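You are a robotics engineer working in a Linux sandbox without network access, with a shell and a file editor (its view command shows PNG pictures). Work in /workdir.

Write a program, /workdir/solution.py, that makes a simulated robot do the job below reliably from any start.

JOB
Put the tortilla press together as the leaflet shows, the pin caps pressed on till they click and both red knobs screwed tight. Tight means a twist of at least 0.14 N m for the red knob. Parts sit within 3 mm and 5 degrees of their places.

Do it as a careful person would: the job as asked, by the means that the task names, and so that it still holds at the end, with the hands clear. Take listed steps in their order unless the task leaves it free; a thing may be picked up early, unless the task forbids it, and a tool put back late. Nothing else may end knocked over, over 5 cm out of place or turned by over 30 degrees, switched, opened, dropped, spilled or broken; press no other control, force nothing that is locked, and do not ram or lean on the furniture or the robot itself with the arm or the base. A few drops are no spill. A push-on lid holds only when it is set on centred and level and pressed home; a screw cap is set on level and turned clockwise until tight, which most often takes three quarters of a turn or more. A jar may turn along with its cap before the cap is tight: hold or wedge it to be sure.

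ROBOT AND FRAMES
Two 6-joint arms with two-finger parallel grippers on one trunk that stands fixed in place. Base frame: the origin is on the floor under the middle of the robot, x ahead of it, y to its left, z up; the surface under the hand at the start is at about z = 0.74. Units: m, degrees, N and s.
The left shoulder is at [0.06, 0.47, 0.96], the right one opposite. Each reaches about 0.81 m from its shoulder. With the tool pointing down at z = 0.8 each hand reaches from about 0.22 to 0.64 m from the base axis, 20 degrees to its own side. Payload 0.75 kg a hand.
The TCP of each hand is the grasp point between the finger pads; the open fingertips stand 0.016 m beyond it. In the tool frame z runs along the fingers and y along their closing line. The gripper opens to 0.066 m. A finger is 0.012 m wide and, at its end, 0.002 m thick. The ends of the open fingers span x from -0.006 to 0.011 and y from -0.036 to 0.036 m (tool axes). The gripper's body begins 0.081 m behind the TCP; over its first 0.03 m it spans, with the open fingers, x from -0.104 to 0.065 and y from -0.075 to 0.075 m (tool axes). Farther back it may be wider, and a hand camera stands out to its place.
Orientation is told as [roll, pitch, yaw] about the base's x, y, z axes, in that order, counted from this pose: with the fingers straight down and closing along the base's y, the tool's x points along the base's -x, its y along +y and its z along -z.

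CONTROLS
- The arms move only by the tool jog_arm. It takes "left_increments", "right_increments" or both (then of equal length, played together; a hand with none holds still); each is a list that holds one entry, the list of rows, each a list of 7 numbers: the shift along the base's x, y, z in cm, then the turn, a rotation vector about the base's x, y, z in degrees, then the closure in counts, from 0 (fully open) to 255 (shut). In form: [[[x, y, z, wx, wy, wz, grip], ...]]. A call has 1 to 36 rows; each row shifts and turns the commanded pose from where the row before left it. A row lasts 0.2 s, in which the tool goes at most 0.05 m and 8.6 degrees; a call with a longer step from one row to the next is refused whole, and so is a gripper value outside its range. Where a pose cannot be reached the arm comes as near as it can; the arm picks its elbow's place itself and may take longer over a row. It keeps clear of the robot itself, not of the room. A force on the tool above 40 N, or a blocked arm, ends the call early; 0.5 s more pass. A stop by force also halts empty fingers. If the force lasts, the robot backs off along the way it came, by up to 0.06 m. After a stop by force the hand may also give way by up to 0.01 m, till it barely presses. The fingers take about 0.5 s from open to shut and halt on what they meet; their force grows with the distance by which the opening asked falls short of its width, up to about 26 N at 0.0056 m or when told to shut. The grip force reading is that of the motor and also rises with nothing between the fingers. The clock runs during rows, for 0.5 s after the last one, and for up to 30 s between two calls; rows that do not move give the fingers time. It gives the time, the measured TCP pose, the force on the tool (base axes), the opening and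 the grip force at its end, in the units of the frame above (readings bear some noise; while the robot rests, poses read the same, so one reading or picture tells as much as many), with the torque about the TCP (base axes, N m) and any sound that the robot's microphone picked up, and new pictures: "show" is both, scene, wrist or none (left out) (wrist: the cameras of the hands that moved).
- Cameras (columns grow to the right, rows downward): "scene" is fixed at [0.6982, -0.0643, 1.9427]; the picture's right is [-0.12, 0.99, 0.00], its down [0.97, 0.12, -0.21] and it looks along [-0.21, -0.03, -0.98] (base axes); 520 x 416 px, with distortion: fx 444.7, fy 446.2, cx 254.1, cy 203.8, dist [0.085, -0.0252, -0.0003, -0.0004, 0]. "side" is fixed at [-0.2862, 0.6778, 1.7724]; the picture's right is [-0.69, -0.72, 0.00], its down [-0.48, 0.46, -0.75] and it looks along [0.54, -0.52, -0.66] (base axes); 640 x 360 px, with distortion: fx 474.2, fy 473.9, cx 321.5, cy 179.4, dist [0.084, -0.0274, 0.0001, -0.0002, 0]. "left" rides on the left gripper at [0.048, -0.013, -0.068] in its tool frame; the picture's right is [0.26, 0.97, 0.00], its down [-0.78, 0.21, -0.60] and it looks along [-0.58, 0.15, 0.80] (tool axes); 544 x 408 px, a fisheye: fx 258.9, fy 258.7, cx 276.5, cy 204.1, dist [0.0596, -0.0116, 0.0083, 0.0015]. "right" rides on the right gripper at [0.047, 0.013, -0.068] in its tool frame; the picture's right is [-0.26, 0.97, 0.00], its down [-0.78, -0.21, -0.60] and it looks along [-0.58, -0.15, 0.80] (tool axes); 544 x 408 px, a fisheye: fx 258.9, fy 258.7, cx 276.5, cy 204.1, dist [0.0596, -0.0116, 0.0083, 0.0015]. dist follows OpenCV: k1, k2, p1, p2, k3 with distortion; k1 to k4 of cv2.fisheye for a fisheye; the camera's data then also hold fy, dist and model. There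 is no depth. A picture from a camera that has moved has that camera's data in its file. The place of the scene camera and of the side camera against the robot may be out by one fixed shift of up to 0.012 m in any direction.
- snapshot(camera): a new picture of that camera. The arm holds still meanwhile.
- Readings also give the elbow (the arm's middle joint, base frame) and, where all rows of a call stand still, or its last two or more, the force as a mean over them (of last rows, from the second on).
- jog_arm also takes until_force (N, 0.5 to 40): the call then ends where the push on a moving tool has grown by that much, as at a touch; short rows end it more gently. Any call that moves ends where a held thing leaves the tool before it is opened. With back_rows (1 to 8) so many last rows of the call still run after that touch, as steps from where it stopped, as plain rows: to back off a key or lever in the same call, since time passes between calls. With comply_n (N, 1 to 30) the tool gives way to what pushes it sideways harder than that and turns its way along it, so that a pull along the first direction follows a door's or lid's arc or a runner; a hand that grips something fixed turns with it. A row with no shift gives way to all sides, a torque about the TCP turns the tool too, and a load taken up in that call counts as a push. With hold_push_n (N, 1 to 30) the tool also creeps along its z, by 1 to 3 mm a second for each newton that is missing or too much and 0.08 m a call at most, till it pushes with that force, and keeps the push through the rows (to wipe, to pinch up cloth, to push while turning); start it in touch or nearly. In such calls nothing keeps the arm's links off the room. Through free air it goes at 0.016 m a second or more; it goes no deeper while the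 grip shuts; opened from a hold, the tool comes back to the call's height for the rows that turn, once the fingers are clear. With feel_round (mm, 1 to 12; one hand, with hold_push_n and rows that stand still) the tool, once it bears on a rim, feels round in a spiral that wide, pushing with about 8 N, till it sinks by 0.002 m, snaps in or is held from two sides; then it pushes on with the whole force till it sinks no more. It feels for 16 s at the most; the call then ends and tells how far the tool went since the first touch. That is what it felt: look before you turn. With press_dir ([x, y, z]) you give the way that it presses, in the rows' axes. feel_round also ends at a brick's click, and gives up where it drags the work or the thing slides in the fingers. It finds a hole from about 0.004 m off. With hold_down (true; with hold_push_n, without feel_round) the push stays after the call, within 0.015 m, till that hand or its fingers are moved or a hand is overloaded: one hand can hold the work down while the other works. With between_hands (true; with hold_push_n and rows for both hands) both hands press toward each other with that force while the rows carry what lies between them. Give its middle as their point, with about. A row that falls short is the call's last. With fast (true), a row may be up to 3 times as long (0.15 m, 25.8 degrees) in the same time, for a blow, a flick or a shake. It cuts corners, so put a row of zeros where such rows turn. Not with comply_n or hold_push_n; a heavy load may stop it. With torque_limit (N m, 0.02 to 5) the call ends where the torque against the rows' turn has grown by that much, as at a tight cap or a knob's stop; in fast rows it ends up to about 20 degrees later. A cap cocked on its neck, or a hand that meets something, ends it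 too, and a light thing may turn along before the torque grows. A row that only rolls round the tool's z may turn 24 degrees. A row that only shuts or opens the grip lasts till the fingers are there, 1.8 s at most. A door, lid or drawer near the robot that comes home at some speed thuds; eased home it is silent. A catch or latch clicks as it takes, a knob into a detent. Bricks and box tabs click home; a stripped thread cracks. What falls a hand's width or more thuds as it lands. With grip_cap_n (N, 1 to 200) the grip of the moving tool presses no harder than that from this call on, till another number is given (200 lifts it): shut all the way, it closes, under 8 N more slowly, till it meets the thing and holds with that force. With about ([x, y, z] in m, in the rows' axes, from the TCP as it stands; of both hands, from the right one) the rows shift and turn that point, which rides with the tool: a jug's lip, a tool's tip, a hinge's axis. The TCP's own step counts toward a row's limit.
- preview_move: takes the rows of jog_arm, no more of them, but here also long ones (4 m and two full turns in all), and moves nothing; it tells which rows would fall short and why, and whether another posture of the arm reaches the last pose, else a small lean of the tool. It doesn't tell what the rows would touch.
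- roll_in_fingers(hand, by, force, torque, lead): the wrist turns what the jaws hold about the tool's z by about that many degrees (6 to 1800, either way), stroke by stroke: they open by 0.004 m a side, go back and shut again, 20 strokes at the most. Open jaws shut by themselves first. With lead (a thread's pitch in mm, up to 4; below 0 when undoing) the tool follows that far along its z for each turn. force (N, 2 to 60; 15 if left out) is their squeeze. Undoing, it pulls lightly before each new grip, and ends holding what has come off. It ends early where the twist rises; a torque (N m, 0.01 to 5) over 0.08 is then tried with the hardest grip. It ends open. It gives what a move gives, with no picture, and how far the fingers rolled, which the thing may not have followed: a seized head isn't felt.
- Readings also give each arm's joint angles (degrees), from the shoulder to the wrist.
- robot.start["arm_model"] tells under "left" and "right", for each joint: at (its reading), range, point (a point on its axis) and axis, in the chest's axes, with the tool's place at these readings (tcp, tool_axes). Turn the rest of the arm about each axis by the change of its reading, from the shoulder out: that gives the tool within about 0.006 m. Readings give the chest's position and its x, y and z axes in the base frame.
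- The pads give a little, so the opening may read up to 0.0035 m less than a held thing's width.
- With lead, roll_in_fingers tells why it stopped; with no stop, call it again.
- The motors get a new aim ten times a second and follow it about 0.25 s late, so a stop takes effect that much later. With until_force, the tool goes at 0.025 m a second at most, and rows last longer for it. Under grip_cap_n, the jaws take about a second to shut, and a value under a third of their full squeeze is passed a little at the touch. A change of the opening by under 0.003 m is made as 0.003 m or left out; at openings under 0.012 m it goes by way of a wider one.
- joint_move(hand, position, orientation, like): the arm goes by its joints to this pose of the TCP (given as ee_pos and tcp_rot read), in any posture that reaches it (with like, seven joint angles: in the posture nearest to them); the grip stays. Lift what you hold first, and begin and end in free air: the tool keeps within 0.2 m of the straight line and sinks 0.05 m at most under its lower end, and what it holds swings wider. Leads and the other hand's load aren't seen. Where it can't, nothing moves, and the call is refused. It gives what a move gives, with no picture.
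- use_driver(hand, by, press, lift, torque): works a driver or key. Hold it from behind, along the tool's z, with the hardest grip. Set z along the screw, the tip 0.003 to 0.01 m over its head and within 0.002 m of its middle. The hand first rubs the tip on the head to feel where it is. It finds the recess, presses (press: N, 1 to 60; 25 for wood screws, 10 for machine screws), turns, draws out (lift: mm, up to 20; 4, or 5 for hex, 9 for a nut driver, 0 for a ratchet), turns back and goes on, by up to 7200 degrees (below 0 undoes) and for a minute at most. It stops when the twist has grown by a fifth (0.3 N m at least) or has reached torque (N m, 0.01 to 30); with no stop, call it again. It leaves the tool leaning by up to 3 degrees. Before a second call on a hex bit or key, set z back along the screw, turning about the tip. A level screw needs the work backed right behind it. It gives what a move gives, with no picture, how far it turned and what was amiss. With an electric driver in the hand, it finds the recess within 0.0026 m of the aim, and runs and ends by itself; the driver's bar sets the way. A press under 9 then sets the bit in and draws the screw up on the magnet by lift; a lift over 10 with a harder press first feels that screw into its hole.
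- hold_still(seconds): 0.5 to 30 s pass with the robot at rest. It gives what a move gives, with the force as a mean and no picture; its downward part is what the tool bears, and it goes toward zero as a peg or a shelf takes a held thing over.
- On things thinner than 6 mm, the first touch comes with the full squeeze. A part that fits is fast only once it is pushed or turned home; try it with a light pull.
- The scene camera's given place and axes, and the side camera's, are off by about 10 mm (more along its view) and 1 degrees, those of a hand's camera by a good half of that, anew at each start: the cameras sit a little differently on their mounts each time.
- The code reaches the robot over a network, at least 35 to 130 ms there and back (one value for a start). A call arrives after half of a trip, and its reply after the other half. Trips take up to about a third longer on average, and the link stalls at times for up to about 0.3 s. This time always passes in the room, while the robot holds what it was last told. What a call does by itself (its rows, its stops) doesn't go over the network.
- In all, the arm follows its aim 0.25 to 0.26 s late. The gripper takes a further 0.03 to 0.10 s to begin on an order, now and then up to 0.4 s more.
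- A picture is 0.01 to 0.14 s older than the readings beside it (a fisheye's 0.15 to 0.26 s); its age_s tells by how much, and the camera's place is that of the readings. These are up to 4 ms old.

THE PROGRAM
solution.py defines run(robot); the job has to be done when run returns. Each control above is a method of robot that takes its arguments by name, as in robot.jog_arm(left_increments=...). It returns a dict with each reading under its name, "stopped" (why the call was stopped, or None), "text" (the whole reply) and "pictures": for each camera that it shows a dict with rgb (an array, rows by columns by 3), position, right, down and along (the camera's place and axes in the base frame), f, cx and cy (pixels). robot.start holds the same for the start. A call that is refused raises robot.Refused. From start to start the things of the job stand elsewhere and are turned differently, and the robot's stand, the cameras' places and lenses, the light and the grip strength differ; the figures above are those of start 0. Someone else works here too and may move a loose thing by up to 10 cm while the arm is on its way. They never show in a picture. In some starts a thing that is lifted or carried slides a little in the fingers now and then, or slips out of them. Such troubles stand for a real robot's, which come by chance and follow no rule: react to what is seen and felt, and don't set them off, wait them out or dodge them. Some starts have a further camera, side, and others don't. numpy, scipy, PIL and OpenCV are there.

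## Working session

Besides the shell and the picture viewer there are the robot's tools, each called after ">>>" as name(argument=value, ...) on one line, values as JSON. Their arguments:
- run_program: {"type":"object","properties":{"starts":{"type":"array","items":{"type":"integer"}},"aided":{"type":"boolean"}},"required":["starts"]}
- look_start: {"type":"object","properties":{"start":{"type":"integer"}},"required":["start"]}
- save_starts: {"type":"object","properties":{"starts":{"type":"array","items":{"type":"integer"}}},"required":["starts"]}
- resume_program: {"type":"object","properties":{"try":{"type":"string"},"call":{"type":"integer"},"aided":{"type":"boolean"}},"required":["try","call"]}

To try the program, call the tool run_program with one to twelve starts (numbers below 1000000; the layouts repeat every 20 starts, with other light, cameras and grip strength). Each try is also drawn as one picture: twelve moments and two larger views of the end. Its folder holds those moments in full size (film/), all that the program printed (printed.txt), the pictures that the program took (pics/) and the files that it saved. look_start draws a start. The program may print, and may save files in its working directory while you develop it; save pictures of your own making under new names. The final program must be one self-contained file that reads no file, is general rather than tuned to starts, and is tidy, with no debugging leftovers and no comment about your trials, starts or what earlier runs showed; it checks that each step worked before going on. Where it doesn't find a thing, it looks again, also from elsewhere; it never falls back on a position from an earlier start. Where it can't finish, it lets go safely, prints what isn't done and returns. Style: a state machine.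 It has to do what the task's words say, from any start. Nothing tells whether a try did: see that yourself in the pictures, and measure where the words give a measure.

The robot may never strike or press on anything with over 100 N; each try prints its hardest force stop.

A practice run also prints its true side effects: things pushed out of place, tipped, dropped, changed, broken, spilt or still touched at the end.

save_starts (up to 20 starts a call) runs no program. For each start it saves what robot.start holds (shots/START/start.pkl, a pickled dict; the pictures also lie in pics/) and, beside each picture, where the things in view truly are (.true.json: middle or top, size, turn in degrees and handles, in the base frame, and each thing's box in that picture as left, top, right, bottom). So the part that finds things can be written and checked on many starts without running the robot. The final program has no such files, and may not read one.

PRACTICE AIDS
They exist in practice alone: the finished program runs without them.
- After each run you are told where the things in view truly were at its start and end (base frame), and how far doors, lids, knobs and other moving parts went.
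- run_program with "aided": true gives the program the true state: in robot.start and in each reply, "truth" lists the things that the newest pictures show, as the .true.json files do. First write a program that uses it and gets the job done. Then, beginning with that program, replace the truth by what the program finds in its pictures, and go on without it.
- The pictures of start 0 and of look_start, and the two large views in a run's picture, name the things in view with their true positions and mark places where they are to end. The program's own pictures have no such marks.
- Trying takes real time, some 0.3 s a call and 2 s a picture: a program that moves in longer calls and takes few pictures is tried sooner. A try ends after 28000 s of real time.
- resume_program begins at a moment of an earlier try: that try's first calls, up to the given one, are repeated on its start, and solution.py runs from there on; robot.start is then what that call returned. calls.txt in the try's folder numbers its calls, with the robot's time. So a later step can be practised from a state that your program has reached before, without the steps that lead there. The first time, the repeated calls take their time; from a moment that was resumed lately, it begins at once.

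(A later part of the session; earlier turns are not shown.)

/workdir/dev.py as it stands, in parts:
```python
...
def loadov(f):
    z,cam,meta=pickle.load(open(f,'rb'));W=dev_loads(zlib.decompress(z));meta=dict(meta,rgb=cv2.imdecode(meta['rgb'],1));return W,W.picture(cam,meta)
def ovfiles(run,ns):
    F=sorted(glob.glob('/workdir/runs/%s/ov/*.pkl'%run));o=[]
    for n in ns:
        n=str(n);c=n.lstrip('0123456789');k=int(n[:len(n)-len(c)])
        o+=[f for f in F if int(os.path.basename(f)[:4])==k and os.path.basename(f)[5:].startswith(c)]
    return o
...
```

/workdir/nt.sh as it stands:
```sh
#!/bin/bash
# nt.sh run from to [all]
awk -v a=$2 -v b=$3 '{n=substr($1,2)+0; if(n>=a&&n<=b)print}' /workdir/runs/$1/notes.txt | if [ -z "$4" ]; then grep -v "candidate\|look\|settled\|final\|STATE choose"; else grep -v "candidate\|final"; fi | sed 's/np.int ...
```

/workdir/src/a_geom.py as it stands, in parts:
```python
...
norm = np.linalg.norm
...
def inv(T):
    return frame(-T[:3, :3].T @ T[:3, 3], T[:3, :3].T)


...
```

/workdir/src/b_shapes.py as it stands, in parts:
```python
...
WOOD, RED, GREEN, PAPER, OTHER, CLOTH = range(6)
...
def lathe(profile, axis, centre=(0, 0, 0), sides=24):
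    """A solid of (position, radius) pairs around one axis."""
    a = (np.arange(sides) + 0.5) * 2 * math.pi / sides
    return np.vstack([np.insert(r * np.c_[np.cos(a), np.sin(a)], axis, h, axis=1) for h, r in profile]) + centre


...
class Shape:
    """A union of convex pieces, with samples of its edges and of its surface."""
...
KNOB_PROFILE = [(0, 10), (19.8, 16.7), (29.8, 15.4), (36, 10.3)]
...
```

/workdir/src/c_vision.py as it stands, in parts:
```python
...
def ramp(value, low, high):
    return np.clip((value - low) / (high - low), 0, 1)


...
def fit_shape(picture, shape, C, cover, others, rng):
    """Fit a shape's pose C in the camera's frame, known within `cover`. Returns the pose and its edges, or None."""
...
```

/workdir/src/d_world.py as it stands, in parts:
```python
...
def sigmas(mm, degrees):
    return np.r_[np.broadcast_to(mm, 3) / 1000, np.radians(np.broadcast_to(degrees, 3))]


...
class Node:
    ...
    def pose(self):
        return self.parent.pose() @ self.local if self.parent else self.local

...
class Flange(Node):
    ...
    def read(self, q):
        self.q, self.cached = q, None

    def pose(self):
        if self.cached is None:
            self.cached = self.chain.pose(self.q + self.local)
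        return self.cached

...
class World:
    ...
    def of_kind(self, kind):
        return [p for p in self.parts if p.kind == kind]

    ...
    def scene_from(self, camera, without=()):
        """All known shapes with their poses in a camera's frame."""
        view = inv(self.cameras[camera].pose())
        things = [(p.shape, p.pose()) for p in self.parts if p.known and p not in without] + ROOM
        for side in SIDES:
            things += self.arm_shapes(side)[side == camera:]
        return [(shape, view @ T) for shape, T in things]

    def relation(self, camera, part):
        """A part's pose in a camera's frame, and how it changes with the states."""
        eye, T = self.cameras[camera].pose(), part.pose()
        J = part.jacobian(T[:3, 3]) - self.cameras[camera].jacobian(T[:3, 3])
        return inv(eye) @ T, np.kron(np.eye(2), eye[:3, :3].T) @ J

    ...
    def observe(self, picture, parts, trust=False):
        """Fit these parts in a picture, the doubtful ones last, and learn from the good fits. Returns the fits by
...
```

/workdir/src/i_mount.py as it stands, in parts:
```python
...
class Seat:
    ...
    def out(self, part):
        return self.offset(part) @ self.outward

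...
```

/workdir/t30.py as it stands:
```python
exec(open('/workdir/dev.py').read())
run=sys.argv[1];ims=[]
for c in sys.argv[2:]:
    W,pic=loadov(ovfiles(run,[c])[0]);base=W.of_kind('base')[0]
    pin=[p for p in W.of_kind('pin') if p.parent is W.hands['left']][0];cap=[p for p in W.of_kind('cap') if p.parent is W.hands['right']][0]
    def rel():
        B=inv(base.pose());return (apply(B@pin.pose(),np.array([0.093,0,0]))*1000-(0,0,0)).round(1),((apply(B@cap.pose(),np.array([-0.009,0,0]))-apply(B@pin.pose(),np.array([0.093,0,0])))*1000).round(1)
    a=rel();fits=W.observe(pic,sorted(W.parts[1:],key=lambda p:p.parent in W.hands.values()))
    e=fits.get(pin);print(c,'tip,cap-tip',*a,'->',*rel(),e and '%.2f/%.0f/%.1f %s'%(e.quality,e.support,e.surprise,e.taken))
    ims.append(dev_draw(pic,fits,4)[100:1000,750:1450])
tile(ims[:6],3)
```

View /workdir/v/a.png

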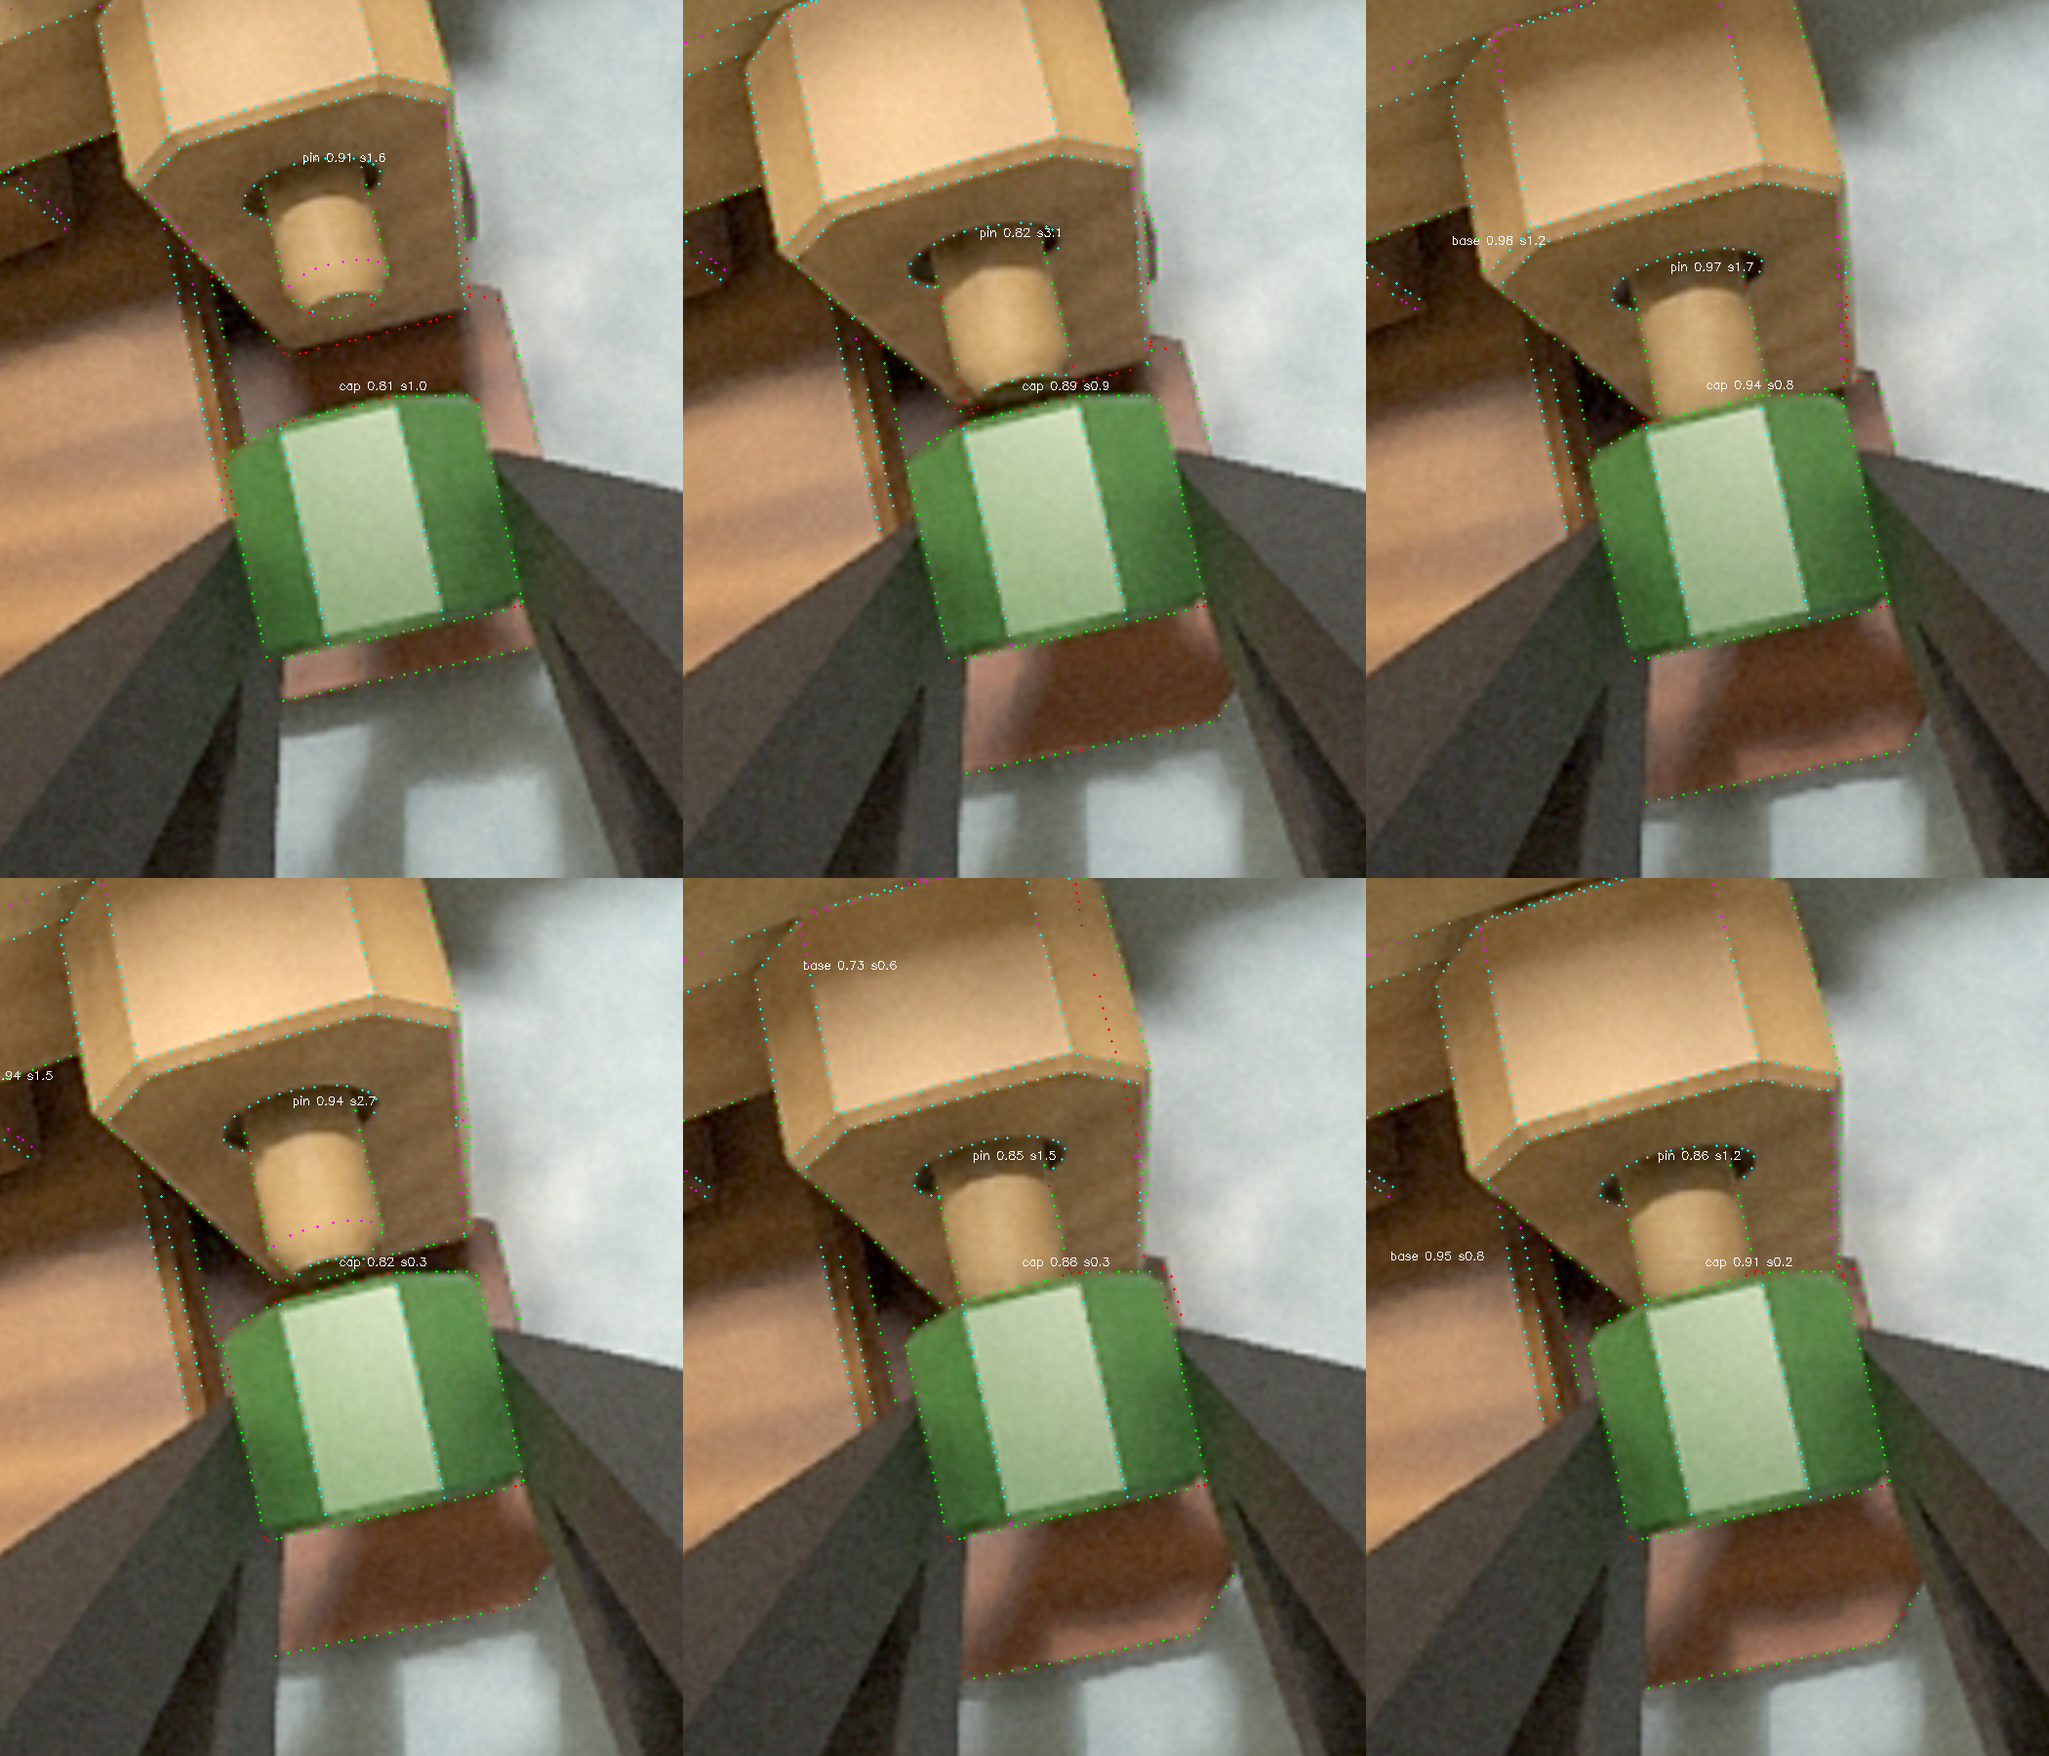

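```bash
cd /workdir && export OMP_NUM_THREADS=1 && cat > t31.py <<'E'
"""t31.py kind models : depth bias of loose parts at rest, and in the hand"""
exec(open('/workdir/dev.py').read())
import re
kind=sys.argv[1];S=[];H=[]
for s in (6,7,10,11,12,13,14,15,16,17,19):
    run='024_start%d'%s;txt=open('/workdir/runs/%s/notes.txt'%run).read()
    looks=[(int(m[1]),m[2]) for m in re.finditer(r'\[(\d+) \d+\] look (left|right) ',txt)]
    for m in re.finditer(r'\[(\d+) \d+\] gripped %s'%kind,txt):
        n=int(m[1]);b=[l for l in looks if l[0]<n][-1];a=[l for l in looks if l[0]>n and l[1]==b[1]][:1]
        W,pic=loadov(ovfiles(run,['%d%s'%(b[0],b[1][0])])[0])
        p=min([p for p in W.of_kind(kind) if p.known],key=lambda p:norm(p.pose()[:3,3]-W.hands[b[1]].pose()[:3,3]))
        if p.parent is not None:continue
        W.observe(pic,[q for q in W.parts[1:] if q is not p]);S.append((pic,W.relation(b[1],p)[0],W.scene_from(b[1],[p]),inv(W.cameras[b[1]].pose())[:3,2],p.pose()[2,3]))
        if a:
            W,pic=loadov(ovfiles(run,['%d%s'%(a[0][0],b[1][0])])[0]);p=[p for p in W.of_kind(kind) if p.parent is W.hands[b[1]]]
            if p:H.append((pic,W.relation(b[1],p[0])[0],W.scene_from(b[1],p),inv(W.cameras[b[1]].pose())[:3,2],0))
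    S=S[:36];H=H[:36]
def cap(r=11,l=9,b=0,bl=None,n=8):
    R=r/math.cos(math.pi/n);bl=b if bl is None else bl
    return Shape([(lathe([(-l,R-b),(bl-l,R),(l-bl,R),(l,R-b)] if b else [(-l,R),(l,R)],0,sides=n),GREEN)],"green",[(np.array([-l,0,0]),-X,7,GREEN)],step=0.7,skin=20)
def pin(r=11,h=6,b=0,rs=5,c=2.5,rt=3):return Shape([(lathe([(-6,r-b),(b-6,r),(h-b,r),(h,r-b)] if b else [(-6,r),(h,r)],0),GREEN),(lathe([(h,rs),(93-c,rs),(93,rt)],0),WOOD)],"dowel",skin=20)
def knob(P=KNOB_PROFILE):return Shape([(lathe(P,2),RED)],"red",skin=20,rounded=True)
print(len(S),len(H),np.round([s[4]*1000-740 for s in S[:8]],1))
for m in eval(sys.argv[2]):
    sh=globals()[kind](**m);out=[]
    for D in (S,H):
        R=[]
        for pic,C,oth,up,z in D:
            cover=np.diag(sigmas(2.5,1.0)**2);r=fit_shape(pic,sh,C,cover,oth,np.random.default_rng(0))
            if r:e=r[1];R.append((1000*(r[0]-C)[:3,3]@up,e.quality,np.sum(np.exp(-0.5*(e.miss/0.8)**2)*ramp(e.found,0.1,0.4)*e.seen*e.rim)/np.sum(e.seen*e.rim)))
        R=np.array(R);out.append('dz %.2f+-%.2f q %.3f rim %.3f'%(np.median(R[:,0]),R[:,0].std(),*R[:,1:].mean(0)))
    print(m,' | held '.join(out),flush=True)
E
python3 t31.py cap "[dict(),dict(b=0.5),dict(b=0.8),dict(b=1),dict(b=1.3),dict(b=1.6),dict(b=1,r=10.8),dict(b=1,r=10.5),dict(b=1,l=9.3)]"; python3 t31.py pin "[dict(),dict(b=0.5),dict(b=1),dict(b=1.5),dict(rs=4.7),dict(rs=5.3),dict(c=2,rt=3),dict(c=3,rt=2.5)]"; python3 t31.py knob "[dict()]"
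```

```text
25 25 [11.1 11.  11.3 11.  11.  11.  11.2 11.3]
{} dz -0.58+-0.98 q 0.907 rim 0.774 | held dz 0.53+-0.92 q 0.870 rim 0.742
{'b': 0.5} dz 0.81+-1.16 q 0.896 rim 0.703 | held dz 1.44+-1.08 q 0.823 rim 0.631
{'b': 0.8} dz 0.87+-0.96 q 0.891 rim 0.714 | held dz 0.10+-0.80 q 0.916 rim 0.808
{'b': 1} dz 1.09+-0.75 q 0.899 rim 0.728 | held dz 0.73+-0.73 q 0.919 rim 0.827
{'b': 1.3} dz 1.59+-0.70 q 0.909 rim 0.737 | held dz 1.66+-0.78 q 0.906 rim 0.741
{'b': 1.6} dz 1.86+-0.96 q 0.916 rim 0.752 | held dz 1.73+-0.86 q 0.903 rim 0.761
{'b': 1, 'r': 10.8} dz 1.87+-0.81 q 0.901 rim 0.741 | held dz 1.41+-0.82 q 0.903 rim 0.798
{'b': 1, 'r': 10.5} dz 3.75+-1.29 q 0.867 rim 0.718 | held dz 4.16+-1.42 q 0.803 rim 0.693
{'b': 1, 'l': 9.3} dz 0.04+-1.25 q 0.853 rim 0.680 | held dz -0.33+-1.30 q 0.840 rim 0.715
27 26 [20.3 18.7 20.7 20.6 20.8 20.6 21.  20.9]
{} dz 0.25+-0.74 q 0.941 rim 0.804 | held dz 0.36+-1.01 q 0.839 rim 0.703
{'b': 0.5} dz 1.53+-0.95 q 0.938 rim 0.820 | held dz 0.71+-1.43 q 0.817 rim 0.664
{'b': 1} dz 0.83+-0.88 q 0.911 rim 0.734 | held dz 0.52+-0.70 q 0.799 rim 0.606
{'b': 1.5} dz 1.91+-1.27 q 0.915 rim 0.740 | held dz 1.39+-1.07 q 0.786 rim 0.599
{'rs': 4.7} dz -0.78+-0.66 q 0.902 rim 0.682 | held dz 0.03+-0.98 q 0.812 rim 0.641
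{'rs': 5.3} dz 1.26+-1.25 q 0.899 rim 0.731 | held dz 0.20+-1.46 q 0.813 rim 0.649
{'c': 2, 'rt': 3} dz 0.29+-0.56 q 0.935 rim 0.791 | held dz 0.28+-0.90 q 0.847 rim 0.709
{'c': 3, 'rt': 2.5} dz 0.27+-0.55 q 0.937 rim 0.802 | held dz 0.33+-0.91 q 0.844 rim 0.703
22 22 [-1.8 -0.8 -1.8 -1.3 -2.3 -1.4 -1.1 -1.3]
{} dz 0.06+-1.07 q 0.933 rim 0.803 | held dz 1.08+-1.36 q 0.912 rim 0.742
```

```bash
cd /workdir && export OMP_NUM_THREADS=1 && cat > t32.py <<'E'
import re,sys,glob,numpy as np
for run in sys.argv[1:]:
  for d in sorted(glob.glob('/workdir/runs/%s*'%run)):
    rows=[];last=None
    for l in open(d+'/notes.txt'):
        m=re.match(r'\[(\d+) \d+\] press (\S+) (.*)',l)
        if m:
            v=[np.array(x.split(),float) for x in re.findall(r'\[([^\]]*)\]',m[3])]
            if m[2]=='1.5' :rows.append([int(m[1]),[]])
            rows[-1][1].append((float(m[2]),v[0][1]-v[3][1],v[2][0]-v[5][0],v[2][2]-v[5][2],v[2][2],v[1][0]))
    for n,r in rows:
        k=int(np.argmax([x[0] for x in r]));r=r[:k+1]
        print(d[-7:].strip('_'),n,'max %.0f'%r[-1][0],'gap',' '.join('%.0f'%x[1] for x in r),'| dx %.1f dz %.1f z %.1f'%r[0][2:5],'| 7.5: dx %.1f dz %.1f'%r[min(4,k)][2:4])
E
python3 t32.py 024
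```

```text
start10 535 max 11 gap 8 6 4 2 0 -0 -1 | dx 1.3 dz -0.4 z 1.0 | 7.5: dx 1.6 dz -1.6
start11 435 max 9 gap 8 6 2 2 2 0 | dx -1.9 dz -1.1 z 1.3 | 7.5: dx -1.9 dz 0.5
start11 599 max 13 gap 4 0 1 0 0 0 0 -0 | dx 0.5 dz -0.7 z 0.5 | 7.5: dx 0.1 dz -0.2
start12 394 max 11 gap 6 2 2 2 2 2 -0 | dx 0.7 dz 0.1 z 1.1 | 7.5: dx 0.2 dz 0.0
start12 555 max 13 gap 6 2 2 2 2 2 1 0 | dx 0.1 dz 0.6 z 1.0 | 7.5: dx 0.1 dz 1.0
start13 463 max 8 gap 8 4 2 1 0 | dx 0.8 dz 0.9 z 1.1 | 7.5: dx 0.2 dz 0.5
start13 714 max 13 gap 8 5 1 1 2 1 1 0 | dx 1.3 dz -0.1 z 0.7 | 7.5: dx 0.3 dz 0.4
start14 494 max 9 gap 11 8 3 2 1 0 | dx 0.3 dz -1.3 z -0.6 | 7.5: dx -0.1 dz -0.9
start14 742 max 13 gap 10 3 1 1 -0 -0 -1 -2 | dx 3.3 dz -0.9 z -0.2 | 7.5: dx 4.3 dz 0.0
start15 472 max 11 gap 9 7 1 1 1 1 0 | dx 0.9 dz -0.4 z 0.9 | 7.5: dx 0.9 dz -0.5
start15 683 max 8 gap 11 11 11 11 11 | dx 1.2 dz -1.3 z -0.0 | 7.5: dx 1.2 dz 1.0
start15 706 max 8 gap 12 12 12 12 12 | dx 1.4 dz -0.5 z -0.1 | 7.5: dx 0.6 dz 1.4
start15 739 max 8 gap 11 12 11 12 11 | dx 2.2 dz 0.4 z 0.4 | 7.5: dx 2.2 dz 0.0
start15 800 max 8 gap 12 12 12 13 12 | dx 3.9 dz -2.6 z -1.4 | 7.5: dx 4.6 dz -3.2
start15 820 max 8 gap 12 12 12 12 12 | dx 2.5 dz -5.3 z -1.0 | 7.5: dx 3.5 dz -5.8
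start15 850 max 8 gap 13 13 13 13 12 | dx 4.6 dz -5.5 z -1.3 | 7.5: dx 4.1 dz -5.1
start16 405 max 8 gap 12 12 12 12 12 | dx -1.7 dz -2.6 z -0.8 | 7.5: dx -1.9 dz -2.5
start16 424 max 11 gap 9 6 2 2 2 2 0 | dx -0.4 dz -0.9 z 0.2 | 7.5: dx -1.3 dz -0.2
start16 621 max 13 gap 8 2 0 0 0 0 -0 -1 | dx 1.9 dz 0.3 z 1.8 | 7.5: dx 1.2 dz -1.0
start17 428 max 11 gap 8 5 2 1 1 1 -1 | dx 0.5 dz 0.0 z 1.1 | 7.5: dx -0.6 dz 0.4
start17 911 max 15 gap 7 3 2 1 0 0 0 -0 -1 | dx 0.1 dz 1.0 z 2.6 | 7.5: dx -0.6 dz 2.2
start19 433 max 13 gap 8 6 1 1 1 1 1 -2 | dx 1.1 dz 0.4 z 0.7 | 7.5: dx -0.2 dz 1.0
start19 682 max 15 gap 11 9 6 2 2 2 2 2 0 | dx -0.9 dz -1.5 z 0.6 | 7.5: dx -1.1 dz -0.2
start6 453 max 8 gap 12 12 12 11 11 | dx 1.9 dz -0.1 z 0.1 | 7.5: dx 0.9 dz -0.4
start6 475 max 8 gap 16 15 16 15 15 | dx 4.2 dz -0.8 z -0.5 | 7.5: dx 3.6 dz 0.0
start6 498 max 8 gap 16 14 15 14 14 | dx 3.1 dz -0.3 z -0.1 | 7.5: dx 2.0 dz -0.3
start6 557 max 11 gap 7 6 5 -2 -3 -3 -4 | dx -0.2 dz 0.6 z 0.3 | 7.5: dx -1.9 dz -1.8
start6 754 max 15 gap 4 1 0 0 1 0 0 0 -1 | dx 0.6 dz 0.0 z 1.1 | 7.5: dx 0.9 dz 0.3
start7 474 max 9 gap 5 2 1 1 1 -0 | dx 1.2 dz -0.3 z 1.3 | 7.5: dx 0.4 dz -1.1
start7 631 max 15 gap 6 2 1 2 1 1 1 1 -0 | dx 1.7 dz 0.1 z 1.2 | 7.5: dx 0.2 dz 0.9
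```

```bash
cd /workdir && export OMP_NUM_THREADS=1 && W=175 ./nt.sh 024_start15 750 890 | grep -v "press [134]\|press 6\|press 2" | cut -c1-175 | head -50; python3 t30.py 024_start15 798r 805r 825r 855r 798l 855l
```

```text
[753 1390] left pin at [-2.1 -2. 0.1] rot [0. 0. 0.] lead [-2.1 -2. 0.1]
[758 1410] align cap 0 18.3 [-0.251 0.913 -17.691 -0.4 0.712 0.147] []
[761 1414] align cap 1 0.7 [0.341 -0.204 0.167 0.036 -0.214 -0.252] []
[766 1422] == STATE take_stock
[768 1428] == STATE plan
[768 1428] carry cap cost 3.4 direct 3.4 ((1), (4)) []
[768 1428] == STATE take
[777 1444] gripped cap 21.1 force 33.1
[780 1457] == STATE fit
[786 1471] gripped pin 20.5 force 33.3
[788 1473] feed 0.5 at [-2.2 -0.2 0.7] rot [0.4 0.3 0.2] lead [-2.5 -0.2 1.3] [374.561 7.885]
[789 1474] align cap 0 16.1 [1.268 -4.612 -14.283 -0.962 -0.589 0.125] []
[791 1476] align cap 1 1.7 [-0.302 -0.581 -1.253 -0.224 0.222 -0.136] []
[792 1478] align cap 0 10.1 [-2.157 9.888 -8.901 -0.508 0.17 -0.094] []
[798 1485] align cap 1 0.5 [0.411 0.041 0.151 -0.053 -0.014 0.162] []
[805 1496] press 7.5 at [2.4 11.7 -2.2] rot [0.1 0. -0. ] lead [2.4 11.7 -2.2] at [-2.4 -0.4 1.4] rot [-0.2 1. -0.2] lead [-2.2 -0.4 1. ] [374.663 7.956]
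[809 1502] press 0.0 at [3.9 14. -6.9] rot [0.6 -0.7 0.2] lead [3.9 14. -7. ] at [-2.4 -0.6 2. ] rot [-0.1 0.3 0.3] lead [-3. -0.6 1.8] [374.614 7.827]
[811 1506] align cap 0 10.3 [2.22 -3.398 8.14 1.455 0.408 0.082] []
[813 1509] align cap 1 2.0 [0.833 1.576 0.193 0.227 -0.085 -0.013] []
[814 1510] align cap 0 9.3 [-1.026 11.991 -8.07 0.237 -0.096 -0.042] []
[818 1515] align cap 1 0.4 [-0.196 -0.04 0.239 -0.201 -0.12 0.02 ] []
[825 1526] press 7.5 at [-0.2 11.7 -2. ] rot [0.1 0.4 -0.1] lead [-0.2 11.7 -2. ] at [-3.6 -0.4 3.7] rot [0.1 1. 0.1] lead [-3.7 -0.4 3.8] [375.254 8.165]
[829 1532] shifted tall right 0.24 1.8 -> 1.00 2.2 [1.187 0.126 -0.872 -0.22 -0.575 -0.008]
[829 1532] press 0.0 at [0.1 12.6 1.1] rot [0.1 -0.1 -0.2] lead [0. 12.6 1.1] at [-3.9 -0.9 3.5] rot [0.2 0.5 0.4] lead [-4.5 -0.9 3.8] [374.792 8.085]
[831 1535] align cap 0 10.1 [2.191 -5.071 7.395 -1.326 -0.098 -0.034] []
[833 1538] align cap 1 2.4 [-0.845 -0.053 -1.689 -0.452 0.351 0.261] []
[834 1539] align cap 0 11.9 [-2.959 10.139 -10.528 -0.589 0.425 0.298] []
[837 1542] align cap 1 2.4 [-1.462 -0.357 -1.424 -0.206 0.163 0.253] []
[843 1549] align cap 2 1.4 [-0.562 -0.101 0.994 0.093 0.28 0.095] []
[855 1565] press 7.5 at [-1.1 10.6 -0.2] rot [0.2 0.3 0.4] lead [-1. 10.6 -0.3] at [-4.1 -1.9 4.2] rot [0.4 0.8 0.6] lead [-5.1 -1.9 4.8] [375.221 7.746]
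[859 1571] press 0.0 at [0.7 10.3 2.4] rot [-0.1 -0.1 0.2] lead [0.7 10.3 2.4] at [-4.3 -2.3 4. ] rot [0.5 0.7 0.7] lead [-5.5 -2.3 4.8] [375.421 7.691]
[860 1573] TROUBLE <run_path>.Trouble: the lever's cap won't click on ['run', 'fit', 'fit_cap']
[860 1573] == STATE recover
[864 1592] align pin 0 25.7 [-0.001 0.935 -22.622 2.064 4.927 -0.249] []
[866 1594] align pin 1 2.2 [0.014 1.686 0.619 0.257 0.372 -0.099] []
[874 1614] align cap 0 20.8 [-3.297 1.512 -18.817 -1.52 -1.141 0.256] []
[876 1616] align cap 1 2.7 [1.889 0.27 1.126 0.525 -0.194 -0.162] []
[881 1624] == STATE take_stock
[883 1629] == STATE plan
[883 1629] carry pin cost 4.6 direct 4.6 ((0), (14)) []
[883 1629] == STATE take
[889 1640] gripped pin 20.5 force 32.3
798r tip,cap-tip [-112.2   50.8   93.4] [ 0.3  2.6 -1.5] -> [-112.2   50.7   93.2] [ 0.3  2.8 -1.2] 0.92/36/2.0 True
805r tip,cap-tip [-111.7   50.3   93.1] [ 1.9 -0.  -3.6] -> [-111.9   50.1   93. ] [ 2.  -0.5 -3.2] 0.89/27/1.2 True
825r tip,cap-tip [-113.2   50.3   95.9] [ 0.1 -0.3 -6.2] -> [-113.6   50.1   95.8] [ 0.  -0.3 -5.9] 0.61/24/2.8 True
855r tip,cap-tip [-114.8   48.6   96.8] [-0.3  0.1 -5.5] -> [-115.    48.7   96.6] [-0.1 -0.2 -4.8] 0.83/25/2.3 True
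798l tip,cap-tip [-112.2   51.    93.5] [ 0.3  2.5 -1.6] -> [-112.1   50.8   93.4] [ 0.3  2.6 -1.5] 0.99/28/0.2 True
855l tip,cap-tip [-114.8   49.2   96.6] [-0.3  0.2 -5.3] -> [-114.7   48.2   96.8] [-0.3  0.1 -5.5] 0.86/40/0.8 True
```

```bash
cd /workdir && cat src/f_motion.py
```

```text
# ---------------------------------------------------------------- moving the arms

FULL_OPENING = 0.066
CONTACT = np.array([0.002, 0.0, 0.010])
WALL_X, WALL_Y = 0.93, -0.625


class Trouble(Exception):
    """A step didn't work; the state machine takes stock and tries again."""


def finger_points():
    points = []
    for z in (16, 11, 5, -2, -10, -19, -29, -40, -50, -62, -75):
        back = 16 - z
        low, high = max(-3 - 0.36 * back, -27), min(7.5 + 0.25 * back, 21) + 7 * (-56 < z < -38)
        points += itertools.product(np.linspace(low, high, 3), (0.07 * max(-z, 0), min(2.3 + 0.4 * back, 27)), [z])
    return np.array(points) / 1000


FINGER_POINTS = finger_points()
BODY_BALLS = np.array([(x, y, -89, 18) for x in (-9, 7) for y in range(-63, 64, 18)]
                      + [(-8, 0, z, 36) for z in range(-115, -210, -30)]
                      + [(x, y, -81, 18) for x in (32, 51) for y in (-12, 12)]
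                      + [(x, y, z, 24) for x, z in ((-88, -113), (-82, -124), (-55, -122)) for y in (-12, 12)]) / 1000


def gripper_balls(opening):
    fingers = np.vstack([(FINGER_POINTS + Y * opening / 2) * (1, side, 1) for side in (1, -1)])
    return np.vstack([np.c_[fingers, np.zeros(len(fingers))], BODY_BALLS])


def carried(T, points):
    """Points in each of an array of frames."""
    return points @ T[..., :3, :3].swapaxes(-1, -2) + T[..., None, :3, 3]


class Obstacles:
    """Everything that one arm has to keep clear of."""

    def __init__(self, world, side, ignore=(), other_arm=True, extra=(), only=None):
        self.chain, other, self.walled = world.chains[side], SIDES[side == "left"], only is None
        hands = [world.hands[s] for s in ([side] if other_arm else SIDES)]
        parts = [only] if only else [p for p in world.parts if p.known and p.parent not in hands and p not in ignore]
        self.solids = [(p.shape if p.parent else BERTHS.get(p.kind, p.shape), p.pose()) for p in parts]
        self.solids += list(extra) + world.arm_shapes(other) * other_arm + ROOM * self.walled

    def of_points(self, points, radii=0.0, table=True):
        """Least clearance, up to 5 cm, in each row of an array of points."""
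        gap = np.full(points.shape[:2], 0.09)
        if self.walled:
            gap = np.minimum(np.minimum(WALL_X - points[..., 0], points[..., 1] - WALL_Y), gap)
        if table:
            gap = np.minimum(gap, points[..., 2] - TABLE)
        low, high = points.min((0, 1)), points.max((0, 1))
        for shape, T in self.solids:
            centre, reach = apply(T, shape.bound[:3]), shape.bound[3] + 0.07
            if norm(centre - np.clip(centre, low, high)) < reach:
                apart = points - centre
                near = np.einsum("nmk,nmk->nm", apart, apart) < reach ** 2
                gap[near] = np.minimum(gap[near], shape.distance((points[near] - T[:3, 3]) @ T[:3, :3]))
        return np.minimum((gap - radii).min(1), 0.05)

    def of_arm(self, q, opening, load=None, table=True):
        """Clearance of the arm in each of the postures, with the points of a load in the tool's frame."""
        T, elbow, wrist = self.chain.links(q)
        balls = gripper_balls(opening)
        if load is not None:
            balls = np.vstack([balls, np.c_[load, np.zeros(len(load))]])
        forearm = wrist[:, None] + np.linspace(0.12, 1, 7)[:, None] * (elbow - wrist)[:, None]
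        radii = np.r_[balls[:, 3], [0.036] * 6, 0.06]
        return self.of_points(np.hstack([carried(T, balls[:, :3]), forearm]), radii, table)


def eased(count):
    return (1 - np.cos(np.linspace(0, math.pi, count + 1)[1:])) / 2


class Arm:
    """Moves one arm in joint space, making up for the sag and the friction of its joints."""

    def __init__(self, rig, side):
        self.rig, self.world, self.side = rig, rig.world, side
        self.chain, self.node, self.flange = (d[side] for d in (rig.world.chains, rig.world.hands, rig.world.flanges))
        self.sign = 1 if side == "left" else -1
        self.opening, self.held, self.grasp, self.least_width = FULL_OPENING, None, None, 0.0
        self.home = frame((0.28, 0.4 * self.sign, 0.99), tool_axes(-10 * self.sign, 10))
        self.restart()

    def restart(self, aim=None):
        """The robot has set the commanded pose anew: to this posture, or to about where the arm is."""
        self.aim, self.play, self.strain = self.flange.q if aim is None else aim, np.zeros(6), np.zeros(6)
        self.trim, self.cover = np.zeros((6, 2)), np.tile(np.diag(np.radians([0.2, 0.08]) ** 2), (6, 1, 1))
        self.unsettle(0.5 if aim is None else 0.1)
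        self.take_stock()

    def unsettle(self, degrees):
        self.cover[:, 0, 0] += np.radians(degrees) ** 2

    def droop(self, q):
        sag, band = self.chain.droop(q)
        return sag + self.trim[:, 0], np.clip(band + self.trim[:, 1], 0.4 * band, 1.7 * band)

    def take_stock(self, free=True):
        """Go on from where the arm has got to. In free air, what a moved joint falls short by tells its sag and its
        friction."""
        self.meant = self.flange.q
        sag, band = self.droop(self.meant)
        miss = self.meant - self.aim - sag + band * self.play
        for j in np.flatnonzero((np.abs(self.play) > 0.99) & free):
            h, cover = np.array([1, -self.play[j]]), self.cover[j] + np.diag(np.radians([0.03, 0.015]) ** 2)
            gain = cover @ h / (h @ cover @ h + math.radians(0.08 if j < 3 else 0.12) ** 2)
            self.trim[j] += gain * miss[j]
            self.cover[j] = cover - np.outer(gain, h @ cover)
        sag, band = self.droop(self.meant)
        self.play = np.clip((self.aim - self.meant + sag) / band, -0.98, 0.98)
        self.strain = (self.aim - self.meant + sag - band * self.play) * (not free)

    def pose(self):
        return self.node.pose()

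    def posture(self):
        return self.world.posture(self.side)

    def intended(self):
        return self.chain.pose(self.meant + self.flange.local) @ self.node.local

    def solve(self, T):
        return self.chain.solve(T @ inv(self.node.local))

    def width(self):
        return self.world.state[self.side][1]

    def load(self):
        return apply(self.held.local, self.held.shape.points) if self.held else None

    def row(self, twist=np.zeros(6)):
        closure = round(255 * (1 - min(self.opening / FULL_OPENING, 1)))
        return [float(v) for v in np.r_[twist[:3] * 100, np.degrees(twist[3:])]] + [closure]

    def rows(self, path, force=np.zeros(3), point=CONTACT):
        """Rows that lead through these postures, and wind the joints up to push with a force at a point of the tool."""
        rows, before = [], self.strain
        for q, share in zip(np.array(path) - self.flange.local, eased(min(len(path), 4)).tolist() + [1] * len(path)):
            strain = before * (1 - share)
            if np.any(force):
                strain += share * force @ self.chain.jacobian(q, apply(self.chain.pose(q), point))[:3] / self.chain.STIFFNESS
            self.play = np.clip(self.play + (q + strain - self.meant - self.strain) / 6e-4, -1, 1)
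            sag, band = self.droop(q)
            aim = q + strain - sag + band * self.play
            aim[2] = max(aim[2], self.chain.bend + 0.1)
            twist = twist_to(self.chain.pose(self.aim), self.chain.pose(aim))
            count = math.ceil(max(norm(twist[:3]) / 0.048, norm(twist[3:]) / 0.145, 1))
            rows += [self.row(twist / count)] * count
            self.cover[:, 0, 0] += math.radians(0.15) ** 2 * np.abs(q - self.meant).max()
            self.aim, self.meant, self.strain = aim, q, strain
        return rows

    def follow(self, path, free=True):
        self.rig.play({self: self.rows(path)}, free)

    def push(self, T, force, point=CONTACT, step=0.004):
        """Move in touch with something, pushing with this force."""
        self.rig.play({self: self.rows(self.straight(T, step), force, point)}, free=False)

    def relax(self, force=np.zeros(3)):
        """Stop pressing, but for this force, so that the hand doesn't jump when it opens."""
        if np.abs(self.strain).max() > 0.002:
            self.rig.play({self: self.rows([self.posture()] * 3, force)}, free=False)

    def roll(self, q, degrees, force=np.zeros(3), free=False):
        """Go to the posture q, but with the last joint at this angle."""
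        start = self.meant + self.flange.local
        goal = np.r_[q[:5], math.radians(degrees)]
        path = np.linspace(start, goal, math.ceil(abs(goal[5] - start[5]) / 0.135 + 0.01) + 1)[1:]
        self.rig.play({self: self.rows(path, force)}, free)

    def straight(self, T, step=0.012, strict=True):
        """Postures along the straight way from where the arm is meant to be to the pose T."""
        start, posture = self.intended(), self.meant + self.flange.local
        twist = twist_to(start, T)
        count = math.ceil(max(1.5 * norm(twist[:3]) / step, norm(twist[3:]) / (6 * step), 1))
        path = self.solve(np.array([nudged(start, twist * u) for u in eased(count)]))
        smooth = np.cumprod(np.abs(np.diff(np.vstack([posture, path]), axis=0)).max(1) < 0.8).astype(bool)
        if strict and (self.chain.margin(path).min() < min(-6, self.chain.margin(posture) - 1) or not smooth.all()):
            raise Trouble(f"the {self.side} hand can't reach along its way")
        return path[smooth] if smooth.any() else posture[None]

    def line(self, T, step=0.012, free=True, strict=True):
        self.follow(self.straight(T, step, strict), free)

    def error(self, T, point=np.zeros(3), slack=np.zeros(3)):
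        """How far a point in the tool's frame is from where the pose T puts it; along `slack` it matters less."""
        miss = apply(T, point) - apply(self.pose(), point)
        return norm(miss - 0.65 * (miss @ slack) * slack) + 0.04 * norm(twist_to(self.pose(), T)[3:])

    def settle(self, T, tolerance=0.001, point=np.zeros(3), slack=np.zeros(3), tries=4):
        """Correct until a point in the tool's frame is where the pose T puts it."""
        for _ in range(tries):
            if self.error(T, point, slack) < tolerance:
                break
            if self.error(T, point) > 0.03:
                raise Trouble(f"the {self.side} hand is held up")
            self.line(T)
        note("settled", self.side, _, "%.1f" % (self.error(T, point, slack) * 1000))  #D

    def between(self, a, b):
        """Postures along the straight way in joint space, at a pace that suits the load."""
        T = self.chain.pose(np.linspace(a, b, 6))
        moves = np.array([twist_to(A, B) for A, B in zip(T, T[1:])])
        pace = 0.8 if self.held else 1.0
        size = max(norm(moves[:, :3], axis=1).max() / 0.04, norm(moves[:, 3:], axis=1).max() / 0.13) * 5
        return a + eased(math.ceil(1.4 * max(size, np.abs(b - a).max() / 0.2) / pace) + 1)[:, None] * (b - a)

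    def raised(self, q, height):
        """A posture like q with the wrist at least that high, and drawn in where it wouldn't reach."""
        T = self.chain.pose(q)
        T[2, 3] = max(T[2, 3], TABLE + height)
        wrist = T[:3, 3] - T[:3, 2] * self.chain.hand - self.chain.shoulder
        longest = math.sqrt(max(0.595 ** 2 - wrist[2] ** 2, 0.01))
        T[:2, 3] -= wrist[:2] * max(0, 1 - longest / norm(wrist[:2]))
        return np.clip(self.chain.solve(T), self.chain.LOW, self.chain.HIGH)

    def route(self, goal, opening):
        """A way in joint space that keeps clear of everything, or None."""
        start, obstacles, load = self.posture(), Obstacles(self.world, self.side), self.load()
        ends = obstacles.of_arm(np.array([start, goal]), opening, load)
        ways = [[]] + [[self.raised(start, h), self.raised(goal, h)] for h in (0.1, 0.14, 0.18, 0.22, 0.26, 0.31)]
        for _ in range(40):
            height, noise = self.world.rng.uniform(0.12, 0.32), self.world.rng.normal(size=6) * 0.3
            ways.append([self.raised(q, height) for q in (start, (start + goal) / 2 + noise, goal)])
        for margin, vias in itertools.product((0.022, 0.008), ways):
            stops = [start, *vias, goal]
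            legs = [self.between(a, b) for a, b in zip(stops, stops[1:]) if np.abs(a - b).max() > 1e-3]
            path = np.vstack([[start], *legs, [goal]])
            probe = np.vstack([path, (path[1:] + path[:-1]) / 2])
            tips = self.chain.pose(probe)[:, :3, 3]
            needed = np.min([gap - 0.001 + 0.15 * np.maximum(norm(tips - tip, axis=1) - 0.02, 0)
                             for gap, tip in zip(ends, tips[[0, len(path) - 1]])], 0)
            if np.all(obstacles.of_arm(probe, opening, load) > np.minimum(needed, margin)):
                return path[1:]
        return None

    def travel(self, T, opening=None):
        """Go to the pose T by a clear way; an empty hand takes the given opening."""
        if opening is not None and not self.held:
            self.opening = opening
        path = self.route(self.solve(T), max(self.width(), self.opening))
        if path is None:
            raise Trouble(f"no clear way for the {self.side} hand")
        self.follow(path)

    def park(self):
        if self.error(self.home) > 0.03:
            self.travel(self.home, FULL_OPENING)

    def grip(self, opening, most=200):
        self.opening = opening
        self.rig.play({self: [self.row()] * 3}, free=False, grip_cap_n=most)

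    def twist(self):
        """The torque on the tool about the vertical."""
        return self.rig.reply[self.side + "_wrist_torque"][2]


class Rig:
    """The link to the robot: every call's readings and pictures go into the world."""

    def __init__(self, robot):
        self.robot, self.world, self.reply = robot, World(robot.start), robot.start
        self.arms = {s: Arm(self, s) for s in SIDES}
        self.heard, self.in_step = "", False

    def call(self, name, **arguments):
        try:
            self.reply = getattr(self.robot, name)(**arguments)
        except self.robot.Refused as refusal:
            raise Trouble(f"the robot refused {name}: {refusal}")
        self.world.set_state(self.world.read_state(self.reply))
        self.heard += str(self.reply.get("heard") or "")
        return self.reply

    def play(self, rows, free=True, **options):
        """Play rows for one arm or both."""
        count = max(len(r) for r in rows.values())
        rows = {arm: r + [arm.row()] * (count - len(r)) for arm, r in rows.items()}
        for first in range(0, count, 36):
            batch = {arm.side + "_increments": [r[first:first + 36]] for arm, r in rows.items()}
            stopped = self.call("jog_arm", **batch, **options)["stopped"]
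            if stopped:
                for arm in self.arms.values():
                    arm.restart()
                self.in_step = False
                raise Trouble(stopped)
        for arm in rows:
            arm.take_stock(free)

    def push(self, goals):
        """Move arms in touch with something: each to its pose, pushing with its force."""
        paths = {arm: list(arm.straight(T, 0.004)) for arm, (T, _) in goals.items()}
        count = max(4, *map(len, paths.values()))
        self.play({arm: arm.rows(path + path[-1:] * (count - len(path)), goals[arm][1]) for arm, path in paths.items()}, False)

    def unfold(self):
        """Bring both arms home by their joints, which also makes their commanded poses known."""
        for arm in self.arms.values():
            angles = Rotation.from_matrix(arm.home[:3, :3] @ TOOL_DOWN).as_euler("xyz", degrees=True)
            self.call("joint_move", hand=arm.side, position=arm.home[:3, 3].tolist(), orientation=angles.tolist())
            arm.restart(None if self.reply["stopped"] else arm.chain.solve(arm.home))
        self.in_step = True

    def shoot(self, *cameras):
        """New pictures, taken with the arms at rest."""
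        arms = [self.arms[c] for c in cameras if c in SIDES]
        found = {}
        if arms:
            self.play({arm: [arm.row()] for arm in arms}, free=False, show="wrist")
            found.update(self.reply["pictures"])
        for camera in cameras:
            if camera not in found:
                found.update(self.robot.snapshot(camera=camera)["pictures"])
        return [self.world.picture(camera, found[camera]) for camera in cameras]
```

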